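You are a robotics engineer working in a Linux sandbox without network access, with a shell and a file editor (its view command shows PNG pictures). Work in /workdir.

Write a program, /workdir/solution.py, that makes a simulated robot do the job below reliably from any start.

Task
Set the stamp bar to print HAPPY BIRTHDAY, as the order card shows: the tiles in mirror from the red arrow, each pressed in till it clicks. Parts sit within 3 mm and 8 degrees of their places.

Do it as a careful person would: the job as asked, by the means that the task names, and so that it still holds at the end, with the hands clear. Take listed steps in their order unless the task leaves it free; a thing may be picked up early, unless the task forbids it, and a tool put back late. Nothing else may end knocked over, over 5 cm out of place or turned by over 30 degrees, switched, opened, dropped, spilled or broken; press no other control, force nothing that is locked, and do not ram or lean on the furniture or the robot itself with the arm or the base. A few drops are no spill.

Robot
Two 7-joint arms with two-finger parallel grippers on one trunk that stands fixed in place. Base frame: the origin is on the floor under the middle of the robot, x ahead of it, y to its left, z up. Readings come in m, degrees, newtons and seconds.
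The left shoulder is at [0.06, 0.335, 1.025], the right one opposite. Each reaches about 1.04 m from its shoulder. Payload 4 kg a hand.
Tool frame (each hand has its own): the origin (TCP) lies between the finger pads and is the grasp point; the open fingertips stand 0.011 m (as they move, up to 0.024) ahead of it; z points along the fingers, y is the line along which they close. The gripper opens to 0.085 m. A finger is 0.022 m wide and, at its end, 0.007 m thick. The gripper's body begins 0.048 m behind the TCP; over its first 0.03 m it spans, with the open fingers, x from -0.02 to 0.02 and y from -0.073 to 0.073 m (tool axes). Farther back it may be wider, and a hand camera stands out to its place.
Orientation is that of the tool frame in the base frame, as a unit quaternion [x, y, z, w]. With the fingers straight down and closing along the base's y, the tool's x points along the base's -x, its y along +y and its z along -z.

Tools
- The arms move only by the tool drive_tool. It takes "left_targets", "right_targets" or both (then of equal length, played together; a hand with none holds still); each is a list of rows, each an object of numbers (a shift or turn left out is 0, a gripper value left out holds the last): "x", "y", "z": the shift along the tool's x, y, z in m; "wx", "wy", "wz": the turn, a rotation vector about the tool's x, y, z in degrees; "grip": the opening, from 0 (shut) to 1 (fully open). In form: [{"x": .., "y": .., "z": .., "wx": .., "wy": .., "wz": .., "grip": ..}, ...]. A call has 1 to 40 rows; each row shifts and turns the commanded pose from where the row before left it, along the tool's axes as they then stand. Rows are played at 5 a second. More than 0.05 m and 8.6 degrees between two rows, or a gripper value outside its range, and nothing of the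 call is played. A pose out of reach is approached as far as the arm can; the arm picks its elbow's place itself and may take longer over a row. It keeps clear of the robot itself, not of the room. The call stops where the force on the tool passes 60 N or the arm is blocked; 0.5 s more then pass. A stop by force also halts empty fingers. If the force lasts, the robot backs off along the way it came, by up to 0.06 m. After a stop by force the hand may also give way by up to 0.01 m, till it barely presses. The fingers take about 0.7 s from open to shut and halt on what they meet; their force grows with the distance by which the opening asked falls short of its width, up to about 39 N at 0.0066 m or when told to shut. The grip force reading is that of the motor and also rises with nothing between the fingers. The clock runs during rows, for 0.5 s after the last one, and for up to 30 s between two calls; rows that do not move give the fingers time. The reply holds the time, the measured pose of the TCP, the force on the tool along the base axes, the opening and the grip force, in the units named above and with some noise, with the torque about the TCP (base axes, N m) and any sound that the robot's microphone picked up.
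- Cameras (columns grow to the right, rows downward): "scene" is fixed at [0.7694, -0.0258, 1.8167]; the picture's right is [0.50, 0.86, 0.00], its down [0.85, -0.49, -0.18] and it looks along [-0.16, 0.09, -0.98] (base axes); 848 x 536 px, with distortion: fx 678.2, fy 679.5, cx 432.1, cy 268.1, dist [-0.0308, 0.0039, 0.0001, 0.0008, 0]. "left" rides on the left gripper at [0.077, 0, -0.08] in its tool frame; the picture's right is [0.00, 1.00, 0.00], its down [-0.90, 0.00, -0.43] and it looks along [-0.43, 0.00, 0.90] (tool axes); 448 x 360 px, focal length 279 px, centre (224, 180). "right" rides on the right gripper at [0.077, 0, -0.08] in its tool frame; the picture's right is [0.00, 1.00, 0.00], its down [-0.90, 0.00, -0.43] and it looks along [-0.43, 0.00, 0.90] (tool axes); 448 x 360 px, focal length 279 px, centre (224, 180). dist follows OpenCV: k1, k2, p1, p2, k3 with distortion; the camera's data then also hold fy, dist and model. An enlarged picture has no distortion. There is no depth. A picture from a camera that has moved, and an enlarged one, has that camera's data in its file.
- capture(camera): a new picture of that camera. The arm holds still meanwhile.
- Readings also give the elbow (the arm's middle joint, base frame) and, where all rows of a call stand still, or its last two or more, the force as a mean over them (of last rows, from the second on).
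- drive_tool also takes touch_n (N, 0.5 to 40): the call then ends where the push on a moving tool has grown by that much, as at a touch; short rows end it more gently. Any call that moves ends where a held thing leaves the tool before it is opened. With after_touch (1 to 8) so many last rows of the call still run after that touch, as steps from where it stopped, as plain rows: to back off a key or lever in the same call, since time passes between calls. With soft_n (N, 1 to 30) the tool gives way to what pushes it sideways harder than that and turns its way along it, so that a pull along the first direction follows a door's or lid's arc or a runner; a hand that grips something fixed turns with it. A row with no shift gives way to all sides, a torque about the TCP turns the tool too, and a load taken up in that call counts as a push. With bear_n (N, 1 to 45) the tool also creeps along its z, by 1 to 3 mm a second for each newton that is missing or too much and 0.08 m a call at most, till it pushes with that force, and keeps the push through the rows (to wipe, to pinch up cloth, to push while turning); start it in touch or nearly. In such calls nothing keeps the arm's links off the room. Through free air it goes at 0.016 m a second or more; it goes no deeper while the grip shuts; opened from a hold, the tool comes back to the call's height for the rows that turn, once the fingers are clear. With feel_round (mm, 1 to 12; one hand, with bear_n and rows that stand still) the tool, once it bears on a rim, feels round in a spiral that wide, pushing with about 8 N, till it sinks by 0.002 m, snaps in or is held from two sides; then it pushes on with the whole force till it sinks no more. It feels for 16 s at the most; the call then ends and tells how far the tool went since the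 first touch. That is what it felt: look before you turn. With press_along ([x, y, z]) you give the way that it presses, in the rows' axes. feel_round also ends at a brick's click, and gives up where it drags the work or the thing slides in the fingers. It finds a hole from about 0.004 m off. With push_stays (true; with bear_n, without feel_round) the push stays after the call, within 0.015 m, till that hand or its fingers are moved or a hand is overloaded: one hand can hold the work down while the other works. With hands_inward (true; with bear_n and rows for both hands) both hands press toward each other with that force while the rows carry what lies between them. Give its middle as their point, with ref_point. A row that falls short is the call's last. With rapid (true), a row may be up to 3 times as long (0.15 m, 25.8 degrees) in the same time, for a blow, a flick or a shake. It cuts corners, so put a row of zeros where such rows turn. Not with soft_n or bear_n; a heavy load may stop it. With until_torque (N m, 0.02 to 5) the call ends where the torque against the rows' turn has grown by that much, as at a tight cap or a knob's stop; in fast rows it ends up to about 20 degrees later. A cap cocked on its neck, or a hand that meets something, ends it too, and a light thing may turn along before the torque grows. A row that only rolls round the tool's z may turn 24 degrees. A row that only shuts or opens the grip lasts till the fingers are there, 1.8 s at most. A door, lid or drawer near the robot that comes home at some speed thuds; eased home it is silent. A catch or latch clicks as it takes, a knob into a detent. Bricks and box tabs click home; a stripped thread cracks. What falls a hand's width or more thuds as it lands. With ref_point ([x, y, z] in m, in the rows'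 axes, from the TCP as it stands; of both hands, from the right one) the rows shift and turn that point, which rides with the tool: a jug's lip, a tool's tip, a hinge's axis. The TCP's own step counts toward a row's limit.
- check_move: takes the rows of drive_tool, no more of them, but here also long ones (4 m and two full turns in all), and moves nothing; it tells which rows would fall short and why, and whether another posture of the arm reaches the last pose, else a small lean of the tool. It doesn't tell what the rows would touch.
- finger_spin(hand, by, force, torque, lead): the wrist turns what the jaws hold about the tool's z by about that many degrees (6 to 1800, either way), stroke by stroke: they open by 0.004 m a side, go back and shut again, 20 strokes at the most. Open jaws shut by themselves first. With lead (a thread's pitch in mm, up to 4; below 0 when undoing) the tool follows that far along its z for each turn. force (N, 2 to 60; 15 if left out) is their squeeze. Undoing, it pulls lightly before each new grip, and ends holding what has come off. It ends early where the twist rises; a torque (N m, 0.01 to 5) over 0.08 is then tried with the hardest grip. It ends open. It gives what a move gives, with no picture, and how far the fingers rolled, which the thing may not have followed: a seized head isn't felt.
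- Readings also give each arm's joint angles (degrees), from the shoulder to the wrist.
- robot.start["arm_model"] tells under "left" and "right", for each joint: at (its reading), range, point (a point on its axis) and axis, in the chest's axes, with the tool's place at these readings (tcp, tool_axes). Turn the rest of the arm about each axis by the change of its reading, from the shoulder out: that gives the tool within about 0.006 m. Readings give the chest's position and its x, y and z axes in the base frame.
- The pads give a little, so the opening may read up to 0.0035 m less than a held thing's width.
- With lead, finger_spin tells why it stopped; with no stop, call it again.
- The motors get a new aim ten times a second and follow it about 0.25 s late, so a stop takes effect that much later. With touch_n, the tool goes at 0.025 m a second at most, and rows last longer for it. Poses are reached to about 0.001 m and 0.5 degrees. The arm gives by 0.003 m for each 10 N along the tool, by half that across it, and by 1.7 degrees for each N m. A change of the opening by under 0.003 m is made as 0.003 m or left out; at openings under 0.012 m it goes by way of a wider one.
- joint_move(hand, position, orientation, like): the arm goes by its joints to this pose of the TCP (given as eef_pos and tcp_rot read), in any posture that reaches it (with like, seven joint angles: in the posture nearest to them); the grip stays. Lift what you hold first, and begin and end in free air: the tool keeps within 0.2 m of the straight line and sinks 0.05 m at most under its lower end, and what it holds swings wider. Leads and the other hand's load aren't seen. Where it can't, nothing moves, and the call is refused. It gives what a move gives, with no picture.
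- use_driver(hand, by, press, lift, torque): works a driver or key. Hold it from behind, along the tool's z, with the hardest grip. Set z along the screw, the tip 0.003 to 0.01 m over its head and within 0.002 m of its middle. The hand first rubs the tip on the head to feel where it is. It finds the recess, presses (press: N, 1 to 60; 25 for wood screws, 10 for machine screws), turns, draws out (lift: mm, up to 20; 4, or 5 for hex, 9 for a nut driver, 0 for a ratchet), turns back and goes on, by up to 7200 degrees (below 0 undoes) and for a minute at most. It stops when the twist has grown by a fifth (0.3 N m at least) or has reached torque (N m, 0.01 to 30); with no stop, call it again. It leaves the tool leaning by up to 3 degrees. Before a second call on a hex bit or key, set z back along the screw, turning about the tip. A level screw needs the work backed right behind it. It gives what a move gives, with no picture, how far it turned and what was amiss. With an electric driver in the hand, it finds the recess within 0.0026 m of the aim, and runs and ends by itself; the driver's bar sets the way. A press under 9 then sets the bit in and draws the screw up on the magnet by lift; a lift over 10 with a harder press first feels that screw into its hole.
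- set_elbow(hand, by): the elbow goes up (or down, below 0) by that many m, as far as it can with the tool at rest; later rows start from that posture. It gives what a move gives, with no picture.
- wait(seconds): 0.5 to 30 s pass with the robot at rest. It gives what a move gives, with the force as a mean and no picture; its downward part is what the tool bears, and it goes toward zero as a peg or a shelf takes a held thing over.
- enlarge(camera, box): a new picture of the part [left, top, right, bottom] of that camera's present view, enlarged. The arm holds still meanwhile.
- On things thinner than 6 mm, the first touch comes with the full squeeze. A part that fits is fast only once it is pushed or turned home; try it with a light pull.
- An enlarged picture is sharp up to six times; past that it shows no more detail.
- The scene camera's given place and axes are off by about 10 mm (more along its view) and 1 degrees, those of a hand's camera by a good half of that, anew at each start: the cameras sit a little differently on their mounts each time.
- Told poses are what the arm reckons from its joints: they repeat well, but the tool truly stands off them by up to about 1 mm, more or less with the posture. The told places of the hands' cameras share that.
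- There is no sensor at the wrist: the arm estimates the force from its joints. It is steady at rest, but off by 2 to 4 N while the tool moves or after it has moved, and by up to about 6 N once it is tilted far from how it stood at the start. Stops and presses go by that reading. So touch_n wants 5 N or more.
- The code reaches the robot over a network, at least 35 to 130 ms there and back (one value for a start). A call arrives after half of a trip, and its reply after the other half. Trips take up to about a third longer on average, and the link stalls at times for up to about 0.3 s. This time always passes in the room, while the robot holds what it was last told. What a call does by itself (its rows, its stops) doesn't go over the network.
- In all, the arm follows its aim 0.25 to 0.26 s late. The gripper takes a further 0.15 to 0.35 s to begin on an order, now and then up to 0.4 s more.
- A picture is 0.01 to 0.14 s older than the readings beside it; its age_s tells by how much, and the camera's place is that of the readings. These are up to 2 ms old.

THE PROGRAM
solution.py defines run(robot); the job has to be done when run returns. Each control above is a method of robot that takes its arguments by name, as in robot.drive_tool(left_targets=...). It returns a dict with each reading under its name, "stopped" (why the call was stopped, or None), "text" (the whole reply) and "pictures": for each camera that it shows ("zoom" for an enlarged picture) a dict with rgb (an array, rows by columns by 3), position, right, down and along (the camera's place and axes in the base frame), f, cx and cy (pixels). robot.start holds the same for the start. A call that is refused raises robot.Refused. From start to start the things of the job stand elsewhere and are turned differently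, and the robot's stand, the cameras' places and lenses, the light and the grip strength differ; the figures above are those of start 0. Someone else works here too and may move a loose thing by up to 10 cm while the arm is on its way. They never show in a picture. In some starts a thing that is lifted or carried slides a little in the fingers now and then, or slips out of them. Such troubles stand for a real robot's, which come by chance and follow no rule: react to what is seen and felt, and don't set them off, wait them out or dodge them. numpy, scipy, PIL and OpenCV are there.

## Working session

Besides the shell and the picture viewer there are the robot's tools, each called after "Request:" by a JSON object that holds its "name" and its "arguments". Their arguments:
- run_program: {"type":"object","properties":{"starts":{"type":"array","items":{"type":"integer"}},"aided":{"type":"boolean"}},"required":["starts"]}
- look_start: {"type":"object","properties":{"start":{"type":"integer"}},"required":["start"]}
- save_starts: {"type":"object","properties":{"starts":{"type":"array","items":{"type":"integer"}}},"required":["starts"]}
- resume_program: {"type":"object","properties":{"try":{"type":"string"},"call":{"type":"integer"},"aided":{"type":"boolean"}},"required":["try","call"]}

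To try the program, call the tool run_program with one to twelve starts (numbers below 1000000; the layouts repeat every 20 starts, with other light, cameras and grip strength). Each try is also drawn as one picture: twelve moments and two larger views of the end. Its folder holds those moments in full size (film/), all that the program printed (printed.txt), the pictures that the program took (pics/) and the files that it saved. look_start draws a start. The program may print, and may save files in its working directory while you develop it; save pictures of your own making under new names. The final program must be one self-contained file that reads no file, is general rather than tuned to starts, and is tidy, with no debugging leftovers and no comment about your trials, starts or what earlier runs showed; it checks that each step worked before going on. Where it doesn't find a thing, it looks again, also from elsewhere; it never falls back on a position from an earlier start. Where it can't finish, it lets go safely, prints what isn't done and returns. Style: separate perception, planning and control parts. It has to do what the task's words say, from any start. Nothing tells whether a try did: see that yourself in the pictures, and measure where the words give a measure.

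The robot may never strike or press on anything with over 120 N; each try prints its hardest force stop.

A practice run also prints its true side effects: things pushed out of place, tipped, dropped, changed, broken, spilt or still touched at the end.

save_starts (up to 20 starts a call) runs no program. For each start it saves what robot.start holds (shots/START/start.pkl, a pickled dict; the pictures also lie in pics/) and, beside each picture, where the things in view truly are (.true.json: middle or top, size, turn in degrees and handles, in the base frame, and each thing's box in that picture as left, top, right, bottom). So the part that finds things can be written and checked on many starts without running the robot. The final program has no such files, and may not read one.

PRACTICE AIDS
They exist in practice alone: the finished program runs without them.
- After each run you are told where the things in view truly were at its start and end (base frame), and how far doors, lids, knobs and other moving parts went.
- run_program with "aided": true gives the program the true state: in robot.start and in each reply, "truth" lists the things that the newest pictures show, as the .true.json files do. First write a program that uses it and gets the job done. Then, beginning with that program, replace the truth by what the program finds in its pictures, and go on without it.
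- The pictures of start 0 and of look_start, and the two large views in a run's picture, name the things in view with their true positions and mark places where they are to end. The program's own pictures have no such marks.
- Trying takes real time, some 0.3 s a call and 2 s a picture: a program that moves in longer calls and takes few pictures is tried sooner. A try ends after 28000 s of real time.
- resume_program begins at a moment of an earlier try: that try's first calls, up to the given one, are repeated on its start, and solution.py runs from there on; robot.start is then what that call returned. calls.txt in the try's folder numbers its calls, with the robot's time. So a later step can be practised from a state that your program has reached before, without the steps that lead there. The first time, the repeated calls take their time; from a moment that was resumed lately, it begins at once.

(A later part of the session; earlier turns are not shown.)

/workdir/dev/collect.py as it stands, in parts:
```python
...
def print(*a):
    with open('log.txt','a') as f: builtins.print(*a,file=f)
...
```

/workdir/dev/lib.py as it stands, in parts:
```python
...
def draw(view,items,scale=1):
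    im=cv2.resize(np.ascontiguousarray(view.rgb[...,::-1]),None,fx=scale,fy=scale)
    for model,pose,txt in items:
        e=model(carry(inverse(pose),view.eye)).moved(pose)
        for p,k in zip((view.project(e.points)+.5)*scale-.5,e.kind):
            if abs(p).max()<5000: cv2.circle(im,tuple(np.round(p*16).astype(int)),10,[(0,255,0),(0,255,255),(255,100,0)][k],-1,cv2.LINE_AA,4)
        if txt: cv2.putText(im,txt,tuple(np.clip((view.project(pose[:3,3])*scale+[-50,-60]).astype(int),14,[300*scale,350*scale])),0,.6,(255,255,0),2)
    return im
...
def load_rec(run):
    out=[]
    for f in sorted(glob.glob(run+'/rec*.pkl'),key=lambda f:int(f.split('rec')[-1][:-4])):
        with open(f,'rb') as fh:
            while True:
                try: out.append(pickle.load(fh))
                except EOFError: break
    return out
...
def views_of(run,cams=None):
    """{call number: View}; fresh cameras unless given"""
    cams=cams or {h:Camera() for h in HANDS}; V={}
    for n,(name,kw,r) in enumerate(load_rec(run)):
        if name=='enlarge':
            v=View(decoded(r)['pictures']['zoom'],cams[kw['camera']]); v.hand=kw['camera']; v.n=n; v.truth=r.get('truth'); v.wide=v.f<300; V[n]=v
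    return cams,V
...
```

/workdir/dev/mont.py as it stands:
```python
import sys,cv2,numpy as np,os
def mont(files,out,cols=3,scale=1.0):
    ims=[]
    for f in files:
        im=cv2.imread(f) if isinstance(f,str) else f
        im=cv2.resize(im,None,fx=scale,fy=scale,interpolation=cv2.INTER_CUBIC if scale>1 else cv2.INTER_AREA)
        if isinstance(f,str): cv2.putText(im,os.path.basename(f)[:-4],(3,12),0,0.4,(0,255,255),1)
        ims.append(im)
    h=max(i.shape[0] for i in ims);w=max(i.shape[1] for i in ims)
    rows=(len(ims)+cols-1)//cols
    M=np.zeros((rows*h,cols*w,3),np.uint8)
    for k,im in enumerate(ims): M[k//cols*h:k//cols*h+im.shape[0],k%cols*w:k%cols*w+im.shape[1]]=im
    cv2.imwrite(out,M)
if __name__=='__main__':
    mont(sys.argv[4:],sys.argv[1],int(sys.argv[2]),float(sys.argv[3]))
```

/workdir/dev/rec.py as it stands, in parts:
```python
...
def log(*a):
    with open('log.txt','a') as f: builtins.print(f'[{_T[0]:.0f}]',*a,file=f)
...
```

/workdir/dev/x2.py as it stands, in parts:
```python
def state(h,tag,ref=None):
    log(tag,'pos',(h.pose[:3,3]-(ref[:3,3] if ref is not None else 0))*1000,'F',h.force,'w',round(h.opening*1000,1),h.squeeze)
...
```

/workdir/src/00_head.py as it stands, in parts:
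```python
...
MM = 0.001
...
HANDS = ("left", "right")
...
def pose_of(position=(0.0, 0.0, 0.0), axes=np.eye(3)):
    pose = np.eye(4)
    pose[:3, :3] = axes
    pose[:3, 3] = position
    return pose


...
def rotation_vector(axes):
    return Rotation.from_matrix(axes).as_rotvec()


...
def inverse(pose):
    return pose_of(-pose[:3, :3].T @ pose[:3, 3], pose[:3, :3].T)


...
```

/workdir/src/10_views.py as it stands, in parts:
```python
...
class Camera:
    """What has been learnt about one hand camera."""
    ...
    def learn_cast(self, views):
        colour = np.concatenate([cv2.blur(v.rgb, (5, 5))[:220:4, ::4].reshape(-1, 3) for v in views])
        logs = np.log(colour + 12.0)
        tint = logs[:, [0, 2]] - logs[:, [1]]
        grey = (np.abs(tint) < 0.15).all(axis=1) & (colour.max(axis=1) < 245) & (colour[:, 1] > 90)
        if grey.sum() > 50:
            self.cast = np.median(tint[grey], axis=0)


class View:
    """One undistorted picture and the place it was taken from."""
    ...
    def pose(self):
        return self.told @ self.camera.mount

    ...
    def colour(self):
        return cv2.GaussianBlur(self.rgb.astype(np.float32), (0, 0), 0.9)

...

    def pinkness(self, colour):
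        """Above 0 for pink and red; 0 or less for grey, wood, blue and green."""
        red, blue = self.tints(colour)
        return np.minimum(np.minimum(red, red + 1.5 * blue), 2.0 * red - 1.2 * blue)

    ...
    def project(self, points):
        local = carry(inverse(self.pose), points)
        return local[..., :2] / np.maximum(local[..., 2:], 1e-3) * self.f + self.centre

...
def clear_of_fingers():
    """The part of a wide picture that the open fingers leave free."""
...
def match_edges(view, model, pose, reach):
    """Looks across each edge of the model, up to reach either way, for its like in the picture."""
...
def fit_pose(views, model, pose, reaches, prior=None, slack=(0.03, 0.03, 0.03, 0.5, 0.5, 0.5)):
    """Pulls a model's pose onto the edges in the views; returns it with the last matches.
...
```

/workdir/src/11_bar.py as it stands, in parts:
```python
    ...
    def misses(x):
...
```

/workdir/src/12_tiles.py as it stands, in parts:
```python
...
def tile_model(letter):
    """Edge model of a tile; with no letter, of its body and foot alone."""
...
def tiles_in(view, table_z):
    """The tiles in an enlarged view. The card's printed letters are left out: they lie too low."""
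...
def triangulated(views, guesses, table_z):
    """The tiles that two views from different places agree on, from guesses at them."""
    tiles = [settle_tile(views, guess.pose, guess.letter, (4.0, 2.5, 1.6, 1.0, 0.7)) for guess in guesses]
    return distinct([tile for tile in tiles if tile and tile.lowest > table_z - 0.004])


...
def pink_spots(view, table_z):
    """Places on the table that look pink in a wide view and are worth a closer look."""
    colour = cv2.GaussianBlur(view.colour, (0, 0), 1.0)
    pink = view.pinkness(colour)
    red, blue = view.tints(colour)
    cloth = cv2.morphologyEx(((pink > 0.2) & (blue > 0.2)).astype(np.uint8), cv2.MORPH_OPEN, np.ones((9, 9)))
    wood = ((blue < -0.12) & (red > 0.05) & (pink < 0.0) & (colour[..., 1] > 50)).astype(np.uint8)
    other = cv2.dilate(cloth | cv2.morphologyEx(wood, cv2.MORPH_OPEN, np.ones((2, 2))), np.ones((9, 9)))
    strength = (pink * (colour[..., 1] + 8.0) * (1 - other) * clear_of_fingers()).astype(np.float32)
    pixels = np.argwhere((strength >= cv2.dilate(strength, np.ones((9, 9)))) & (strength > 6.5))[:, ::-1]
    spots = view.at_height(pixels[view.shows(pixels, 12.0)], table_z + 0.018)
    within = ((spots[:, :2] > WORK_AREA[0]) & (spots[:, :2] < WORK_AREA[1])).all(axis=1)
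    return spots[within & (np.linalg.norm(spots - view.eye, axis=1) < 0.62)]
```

```bash
cd /workdir; cut -c1-420 runs/009_start0/log.txt
```

```text
[158] o (0, 2) down [0.1 1.5 6. ] F [-2.  -1.5  5.7] | 1.3 [-0.2  1.2  5.6] F [-4.4 -1.7  6.8] | 2.4 [-0.7  0.8  5.5] F [-4.5 -0.3  6.6] | 3.5 [0.5 0.4 2.6] F [ 2.  -1.3 -1.2]
[169] o (0, -2) down [ 0.9 -0.7  5.6] F [0.4 0.3 4.5] | 1.3 [ 0.6 -0.3  5.1] F [-0.7  0.2  2.9] | 2.4 [ 0.3 -0.1  4.8] F [-2.1  0.5  3.8] | 3.5 [ 1.5 -2.   2.6] F [ 1.4  0.2 -1. ]
[178] o (0, 3) down [1.9 0.1 6.1] F [-0.6 -2.5  4.7] | 1.3 [ 2.3 -0.4  5.7] F [-0.4 -2.8  4.7] | 2.4 [ 2.4 -1.   2.6] F [-0.4 -3.8  1.1]
[189] o (0, -3) down [ 2.9 -4.2  7.7] F [-1.7 -0.8  6.7] | 1.3 [ 3.1 -2.3  5.8] F [1.5 2.1 3.4] | 2.4 [ 2.7 -1.9  5.3] F [0.3 2.1 4.1] | 3.5 [ 2.9 -3.4  2.2] F [ 1.   1.4 -2.3]
[201] o (2, 2) down [ 4.8 -1.3  6.8] F [-2.4 -0.8  5.1] | 1.3 [ 4.8 -1.3  6.8] F [-3.2 -1.3  5.2] | 2.4 [ 4.5 -1.6  6.4] F [-4.3 -1.3  5.8] | 3.5 [ 5.6 -1.5  6.6] F [-2.6 -1.4  4.1]
[212] o (-2, -2) down [ 1.7 -5.1  6.2] F [-1.5 -1.   5.2] | 1.3 [ 1.9 -4.6  5.8] F [-0.3 -0.1  3.9] | 2.4 [ 2.3 -4.   4.9] F [2.4 1.3 3.2] | 3.5 [ 1.2 -5.5  2.5] F [ 1.  -1.6 -0.3]
[221] o (-2, 2) down [ 0.2 -4.3  5.5] F [ 0.2 -0.6  5.7] | 1.3 [ 0.8 -5.2  4.6] F [ 2.7 -0.8  3.1] | 2.4 [-0.2 -4.9  2.1] F [ 1.5 -2.1  1.8]
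[233] o (2, -2) down [ 2.  -7.3  7.2] F [-2.1 -0.8  7.6] | 1.3 [ 1.8 -7.1  7. ] F [-1.9 -1.   7.8] | 2.4 [ 0.7 -6.1  5.9] F [-3.4 -2.8  6.2] | 3.5 [ 1.6 -5.6  5.7] F [-2.3 -1.2  6.7]
[236] o (0, 0) down [ 0.1 -5.   2.4] F [ 0.7 -0.2  1.1]
[249]   # 51 {'bear_n': 8.0, 'feel_round': 3.0, 'press_along': [-0.16772061368323976, -0.0008142165816107105, 0.985834231905687]} ['the right tool went since the first touch: [-0.0038, -0.0039, -0.0032]', 'stopped in row 3 (right hand): it sank and bears again, or is held from two sides; the commanded pose is now the measured one']
[249] feel (0, 1.5) [-3.3 -8.   1.8] [-1.5, 0.7, 1.1]
[250] [-3.4504 -8.4679  9.4696] [ 0.6  0.3 -0.4]
[268]   # 54 {'bear_n': 8.0, 'feel_round': 3.0, 'press_along': [-0.16772061368323976, -0.0008142165816107105, 0.985834231905687]} ['the right tool went since the first touch: [0.0001, 0.0034, -0.0048]']
[268] feel (0, -2.5) [-1.9 -6.3  1.2] [-1.1, -7.0, 9.4]
[268] [-4.0504 -2.9679  3.7696] [ 1.4 -3.2  1.4]
[286]   # 57 {'bear_n': 8.0, 'feel_round': 3.0, 'press_along': [-0.16772061368323976, -0.0008142165816107105, 0.985834231905687]} ['the right tool went since the first touch: [0.0033, -0.0035, -0.0001]']
[286] feel (1.5, 2.5) [ 0.6 -4.6  1.1] [0.1, -5.1, 8.1]
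[287] [-1.2504 -1.8679  5.3696] [-1.  -1.7 -0.5]
[292] 1.0 [-0.1504 -2.4679  4.7696] [-5.7 -6.2 12.8]
[293] -0.5 [-0.1504 -2.4679  4.7696] [-6.1 -7.  14.5]
[293] -2.0 [-0.1504 -2.4679  4.7696] [-7.2 -7.4 17.3]
[294] -3.5 [-0.0504 -2.4679  4.7696] [-7.8 -7.7 18.7]
[295] -5.0 [-0.0504 -2.4679  4.7696] [-8.6 -8.2 21.4]
[296] -6.5 [-0.0504 -2.4679  4.7696] [-9.5 -8.1 22.4]
[296] -8.0 [-0.0504 -2.4679  4.7696] [-10.4  -9.   25.3]
[297] -9.5 [-0.0504 -2.4679  4.7696] [-11.3  -9.1  27. ]
[298] -11.0 [-0.0504 -2.3679  4.7696] [-12.2  -9.6  29.5]
[299] -12.5 [-0.0504 -2.3679  4.7696] [-12.6  -9.9  30.8]
[299] -14.0 [-0.0504 -2.3679  4.7696] [-13.7 -10.2  33.7]
[300] -15.5 [-0.0504 -2.3679  4.6696] [-14.2 -10.8  35.2]
[301] -17.0 [-0.0504 -2.3679  4.6696] [-15.3 -11.1  37.7]
[302] -18.5 [-0.0504 -2.3679  4.6696] [-15.8 -11.5  39.2]
[302] -20.0 [ 0.0496 -2.2679  4.5696] [-17.  -11.8  42. ]
[303] -21.5 [ 0.0496 -2.2679  4.4696] [-17.6 -12.3  43.3]
[305] , 1.446]
right_eef_pos: [0.6516, -0.0601, 0.8097]
right_tcp_rot: [0.708, -0.701, 0.069, 0.061]
right_wrist_force: [-0.6, -0.3, 0.7]
right_mean force: [-0.66, -1.01, 0.51]
right_moment: [0.02, -0.06, -0.1]
right_grip_width: 0.0357
right_grip_force: 0.0
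right_joint angles: [28.6, 63.1, -0.9, 45.6, 10.8, 76.1, -121.6]
right_elbow: [0.3921, -0.1552, 1.2149]
right joints allow a turn about the tool's z of: [60.0, -310.0]
chest position: [-0.0, -0.0, 1.0248]
chest axes: [[1.0, 0.0, 0.0], [0.0, 1.0, 0.0], [0.0, 0.0, 1.0]]
[306] [ 0.3496 -1.7679  4.7696] [-0.6 -0.3  0.8]
```

```bash
cd /workdir; df -h . | tail -1; du -sh runs/007_start0; cat > dev/t.py <<'E'
exec(open('/workdir/dev/lib.py').read())
st=pickle.load(open('runs/007_start0/state.pkl','rb'))
cams,V=views_of('runs/007_start0')
for h,c in zip(HANDS,st['cams']): cams[h].mount,cams[h].cast=c
print([(c.cast) for c in cams.values()])
R=load_rec('runs/007_start0')
print(R[271][1],R[271][2]['right_eef_pos'],R[272][1],R[272][2]['text'][:200],R[272][2]['right_eef_pos'])
W=[v for v in V.values() if v.wide and v.n<60]
print(len(W),[(h,sum(1 for v in V.values() if not v.wide and v.n<173 and v.hand==h)) for h in HANDS])
ims=[]
for v in [v for v in W if v.hand=='right'][2::3]:
    im=cv2.resize(np.ascontiguousarray(v.rgb[...,::-1]),None,fx=1.4,fy=1.4)
    s=pink_spots(v,.76)
    for p in v.project(s): cv2.circle(im,tuple((p*1.4).astype(int)),7,(0,255,0),1)
    ims.append(im)
cv2.imwrite('dev/m.png',np.vstack([np.hstack(ims[:3]),np.hstack(ims[3:])]))
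E
python dev/t.py
```

```text
/dev/vda        252G  1.8G   80G   3% /
68M	runs/007_start0
[array([-0.0498,  0.0704]), array([ 0.0132, -0.0882])]
{'right_targets': [{'grip': np.float64(0.4235294117647058)}]} [0.6514, -0.0137, 0.8103] {'right_targets': [{'x': 3.469446951953614e-18, 'y': -2.220446049250313e-16, 'z': -0.03799999999999992, 'wx': -3.96257436734679e-15, 'wy': 7.979757843337853e-14, 'wz': -4.977324069950225e-15}]} t: 224.5
left_eef_pos: [0.3324, 0.4802, 1.1005]
left_tcp_rot: [1.0, -0.002, -0.001, 0.001]
left_wrist_force: [-0.9, 0.3, 0.2]
left_moment: [-0.19, -0.11, -0.05]
left_grip_width: 0.0357
left_grip_force [0.6496, -0.0133, 0.8176]
36 [('left', 10), ('right', 67)]
```

View /workdir/dev/m.png

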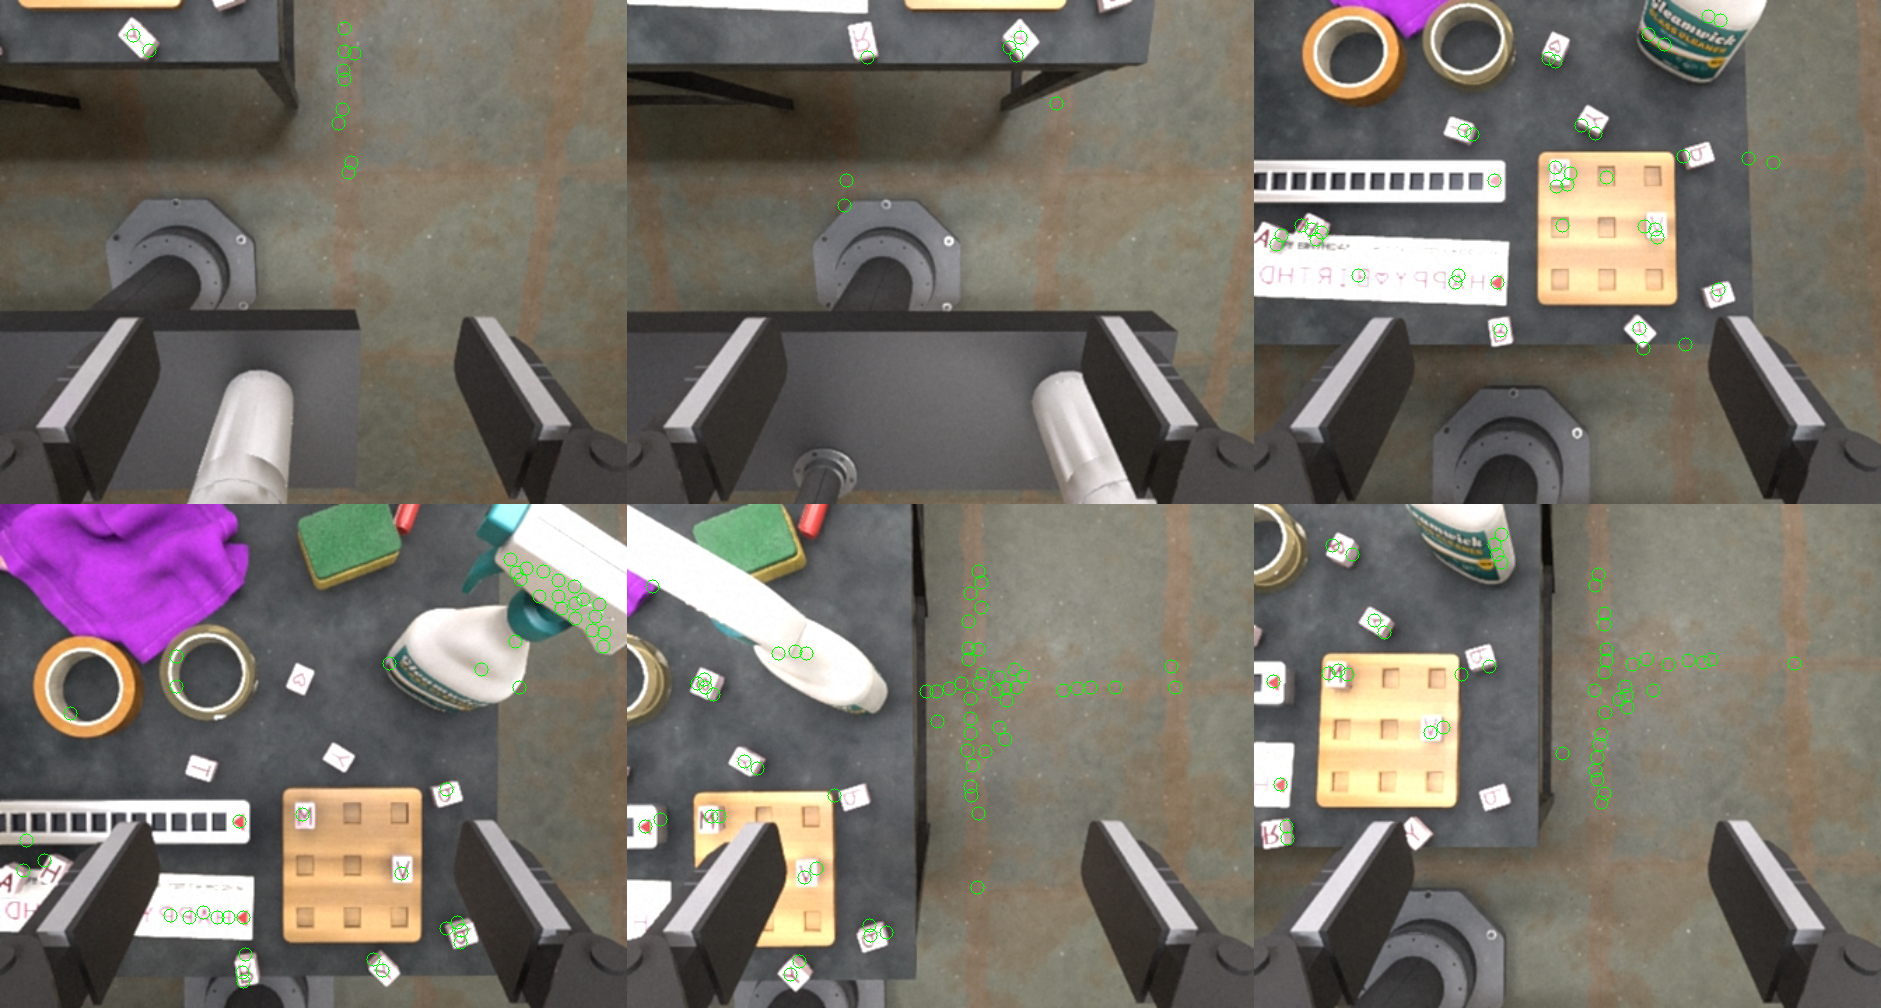

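```bash
cd /workdir; python - <<'E'
import re
s=open('src/10_views.py').read()
old=s[s.index('        logs = np.log(colour + 12.0)\n        return (logs[..., 0]'):s.index('    def pinkness')]
s=s.replace(old,'''        logs, unburnt = np.log(colour + 12.0), np.clip((250.0 - colour[..., 1]) / 25.0, 0.0, 1.0)
        return (logs[..., 0] - logs[..., 1] - float(self.camera.cast[0]) * unburnt,
                logs[..., 2] - logs[..., 1] - float(self.camera.cast[1]) * unburnt)

''')
open('src/10_views.py','w').write(s)
s=open('src/12_tiles.py').read()
s=s.replace('''    strength = (pink * (colour[..., 1] + 8.0) * (1 - other) * clear_of_fingers()).astype(np.float32)
''','''    grey = np.log(colour[..., 1] + 20.0)
    edged = cv2.morphologyEx(grey, cv2.MORPH_GRADIENT, np.ones((15, 15))) > 0.35
    strength = (pink * (colour[..., 1] + 8.0) * (1 - other) * edged * clear_of_fingers()).astype(np.float32)
''')
open('src/12_tiles.py','w').write(s)
E
python dev/t.py >/dev/null
```

```text
(no output)
```

View /workdir/dev/m.png

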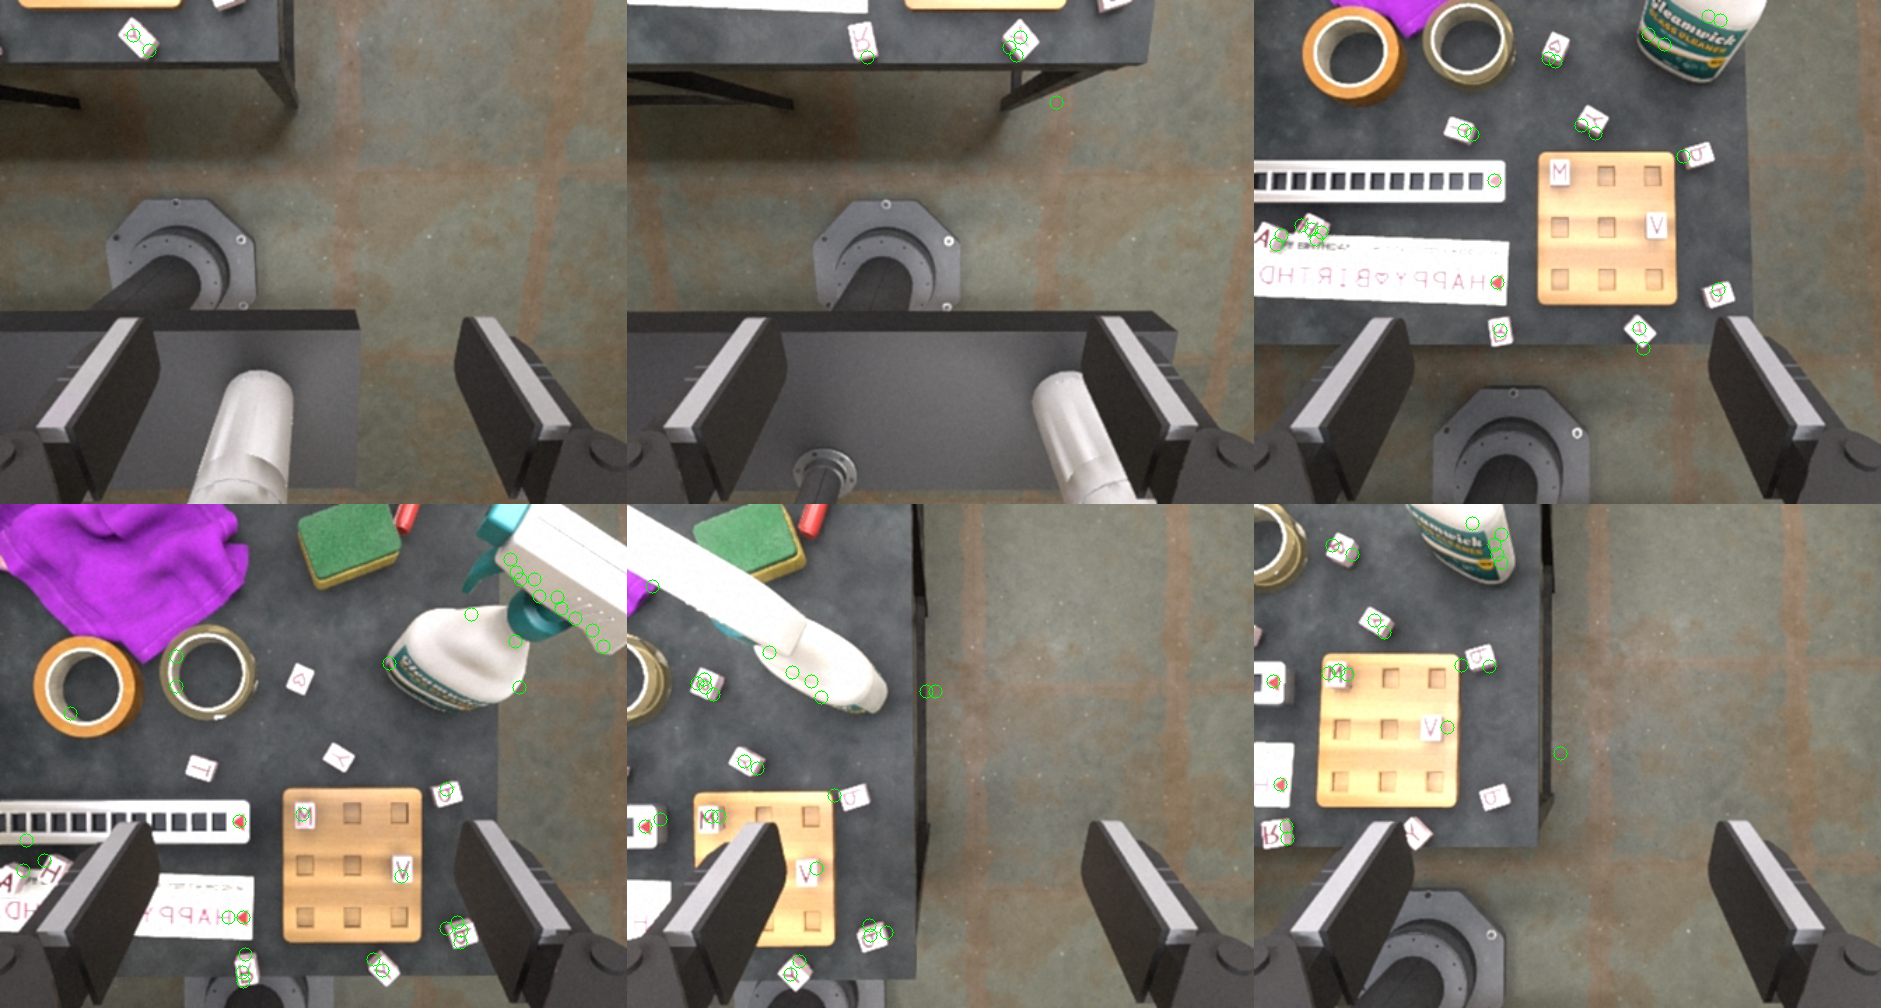

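```bash
cd /workdir; cat > dev/t.py <<'E'
exec(open('/workdir/dev/lib.py').read())
st=pickle.load(open('runs/007_start0/state.pkl','rb'))
cams,V=views_of('runs/007_start0')
for h,c in zip(HANDS,st['cams']): cams[h].mount,cams[h].cast=c
ims=[]
for a,b in ((176,179),(226,229),(253,256)):
    g=tiles_in(V[a],.76); t=triangulated([V[a],V[b]],g,.76)[0]
    print(t.letter,t.middle,t.tilt)
    for n in (a,b):
        v=V[n]; p,f=fit_pose([v],tile_model(t.letter),t.pose,(1.,.7,.7,.7))
        d0=np.linalg.norm(t.pose[:3,3]-v.eye); d=np.linalg.norm(p[:3,3]-v.eye)
        m=match_edges(v,tile_model(t.letter),t.pose,.7*MM); m.bleed=0
        ms=m.misses(t.pose)*1000
        print('  ',n,round(d0,3),'dz',round((d-d0)*1000,2),'bleed',round(f[0].bleed*1000,2),'pix',round(m.pixel*1000,2),[round(float(np.median(ms[m.kind==k])),2) for k in range(3)])
        ims.append(cv2.resize(draw(v,[(tile_model(t.letter),t.pose,'')],3)[240:840,372:972],(600,600)))
cv2.imwrite('dev/m.png',np.vstack([np.hstack(ims[0::2]),np.hstack(ims[1::2])]))
E
python dev/t.py
```

```text
H [0.4936 0.2835 0.7706] 1.3889428205498011
   176 0.166 dz 0.05 bleed 0.06 pix 0.25 [0.01, -0.05, nan]
   179 0.149 dz -0.43 bleed 0.03 pix 0.23 [-0.01, -0.05, -0.46]
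A [0.562  0.5237 0.7701] 0.8136586510471928
   226 0.169 dz -0.73 bleed 0.04 pix 0.24 [0.23, -0.11, nan]
   229 0.152 dz -1.51 bleed -0.03 pix 0.22 [-0.13, -0.11, -0.67]
P [ 0.5262 -0.3257  0.7714] 2.0843706017348382
   253 0.17 dz -1.03 bleed 0.07 pix 0.26 [0.05, -0.14, nan]
   256 0.152 dz -1.51 bleed -0.02 pix 0.23 [-0.0, -0.1, 0.28]
numpy/_core/fromnumeric.py:3860: RuntimeWarning: Mean of empty slice.
  return _methods._mean(a, axis=axis, dtype=dtype,
numpy/_core/_methods.py:144: RuntimeWarning: invalid value encountered in scalar divide
  ret = ret.dtype.type(ret / rcount)
```

View /workdir/dev/m.png

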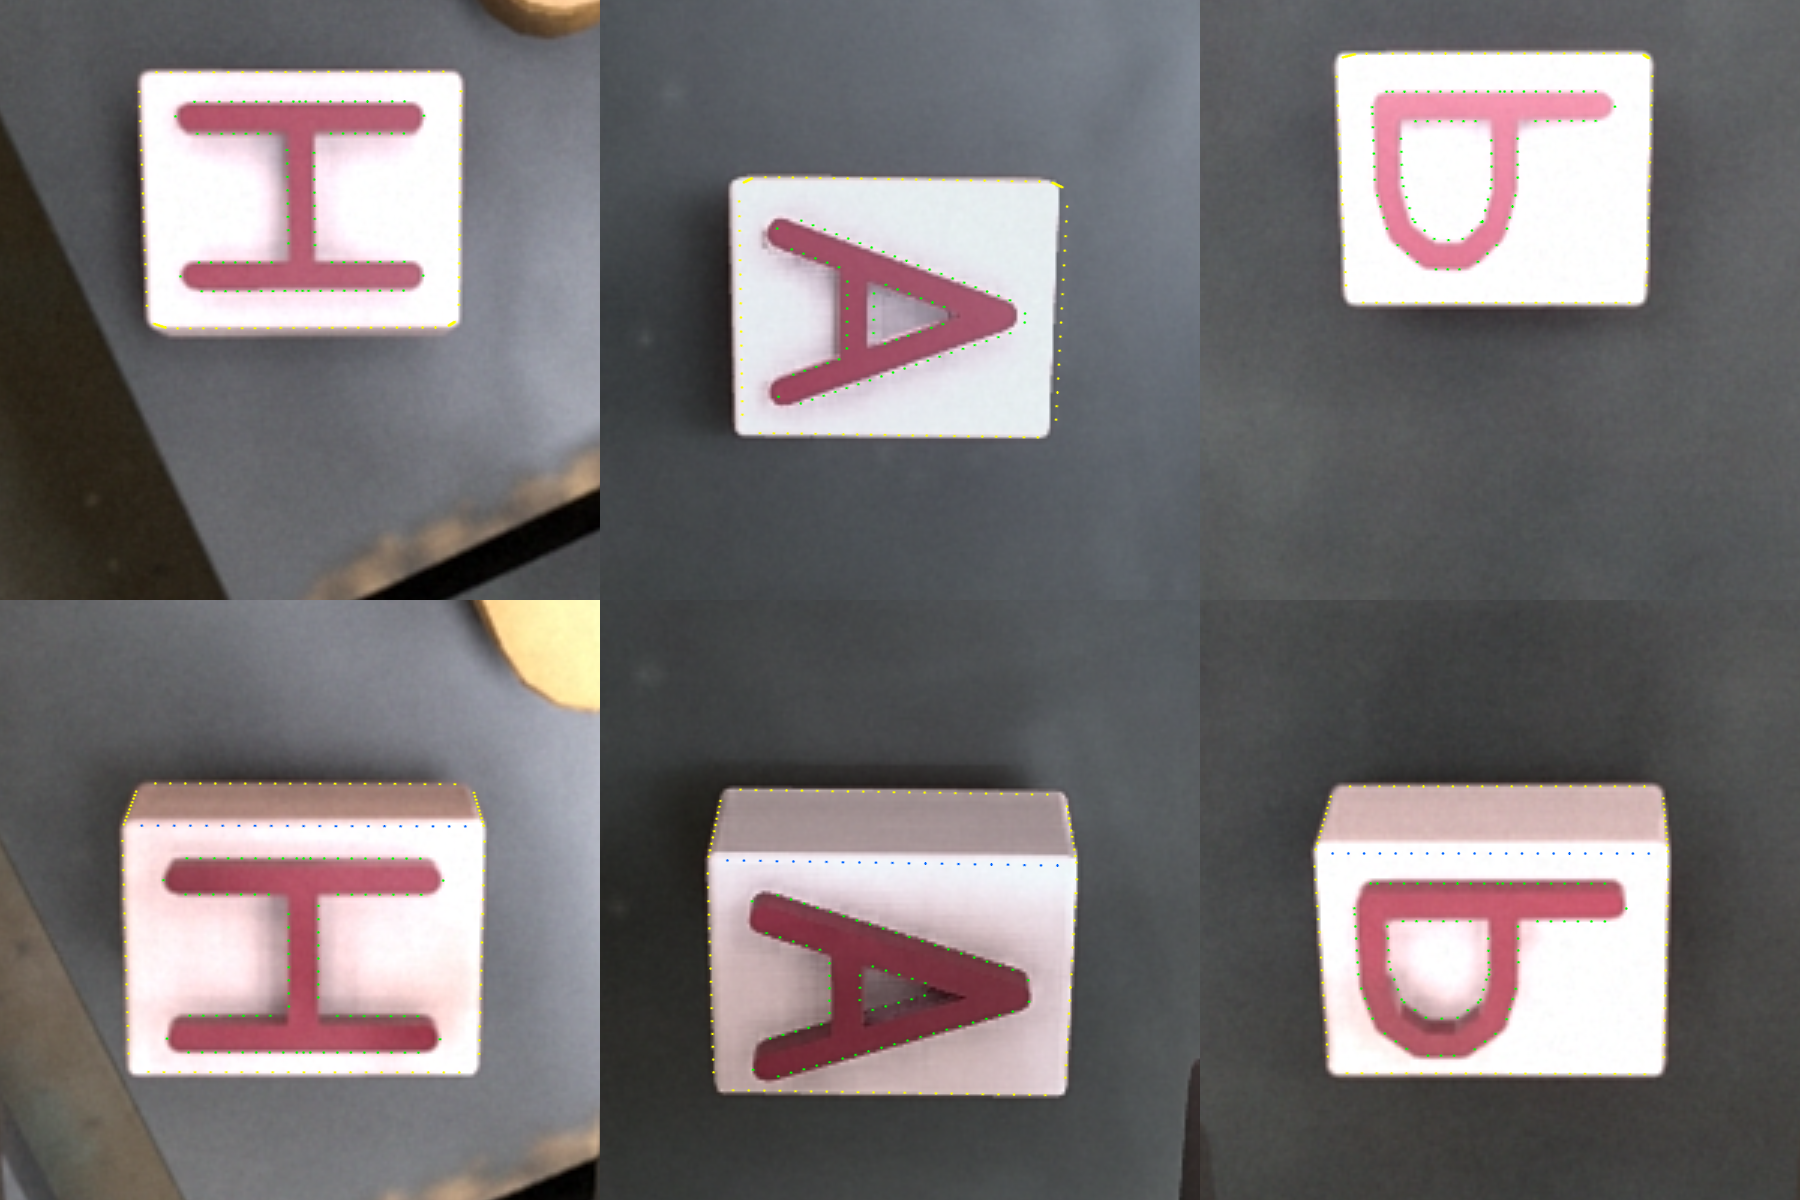

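```bash
cd /workdir; cat > dev/t.py <<'E'
exec(open('/workdir/dev/lib.py').read())
def P(r,h): return pose_of(r[h+'_eef_pos'],Rotation.from_quat(r[h+'_tcp_rot']).as_matrix())
for s in range(0,20,2):
    r=pickle.load(open(f'shots/{s}/start.pkl','rb')); o=[]
    for h in HANDS:
        v=View(r['pictures'][h],Camera()); L=inverse(P(r,h))@v.told; o+=[(L[:3,3]*1000).round(1),np.degrees(rotation_vector(L[:3,:3])).round(1),v.f]
    print(s,*o)
R=load_rec('runs/007_start0')
print([ (n,R[n][2]['left_eef_pos']) for n in range(190,200)][:6])
print([k for k in R[240][2]], R[240][2]['stopped'], R[240][2].get('heard'))
E
python dev/t.py
```

```text
0 [ 76.5  -0.  -79.8] [-20.  -20.1  88.5] 279.3 [ 76.3   0.3 -80.7] [-20.  -20.1  88.4] 279.3
2 [ 77.1   0.5 -79.8] [-20.  -19.9  88.4] 279.3 [ 77.5   0.2 -80.8] [-20.  -19.9  88.4] 279.3
4 [ 77.2  -0.2 -79.7] [-20.  -20.   88.5] 279.3 [ 76.4  -0.8 -81.1] [-20.  -19.9  88.4] 279.3
6 [ 77.4  -0.4 -79.6] [-20.  -20.   88.4] 279.3 [ 76.5  -0.4 -81. ] [-19.9 -20.   88.3] 279.3
8 [ 76.6  -0.4 -79.8] [-20.1 -20.   88.4] 279.3 [ 76.7   0.3 -80.8] [-20.  -20.   88.4] 279.3
10 [ 76.7  -0.2 -79.7] [-19.9 -19.9  88.4] 279.3 [ 76.5   0.1 -80.8] [-20.  -19.9  88.4] 279.3
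12 [ 77.   -0.7 -79.8] [-20.1 -20.   88.4] 279.3 [ 76.4  -0.1 -80.8] [-20.  -20.   88.5] 279.3
14 [ 76.4  -0.  -79.9] [-19.9 -19.9  88.5] 279.3 [ 76.5   0.6 -80.7] [-19.9 -19.9  88.4] 279.3
16 [ 76.7   0.2 -79.6] [-20.  -19.8  88.4] 279.3 [ 77.3   0.4 -80.7] [-20.  -19.9  88.4] 279.3
18 [ 76.3  -0.2 -79.8] [-20.  -20.   88.4] 279.3 [ 76.9   0.5 -80.6] [-20.1 -20.   88.4] 279.3
[(190, [0.3303, 0.48, 1.1001]), (191, [0.3303, 0.48, 1.1001]), (192, [0.3303, 0.48, 1.1001]), (193, [0.3303, 0.48, 1.1001]), (194, [0.3303, 0.48, 1.1001]), (195, [0.3303, 0.48, 1.1001])]
['stopped', 'text', 't', 'left_eef_pos', 'left_tcp_rot', 'left_wrist_force', 'left_moment', 'left_grip_width', 'left_grip_force', 'left_joint angles', 'left_elbow', 'right_eef_pos', 'right_tcp_rot', 'right_wrist_force', 'right_moment', 'right_grip_width', 'right_grip_force', 'right_joint angles', 'right_elbow', "left joints allow a turn about the tool's z of", 'chest position', 'chest axes', 'heard', 'stopped in row 1 (left hand)', 'truth', 'pictures'] stopped in row 1 (left hand): the force on the tool changed by as much as was asked; the commanded pose now lies on the row's line, as far along as the tool got snap
```

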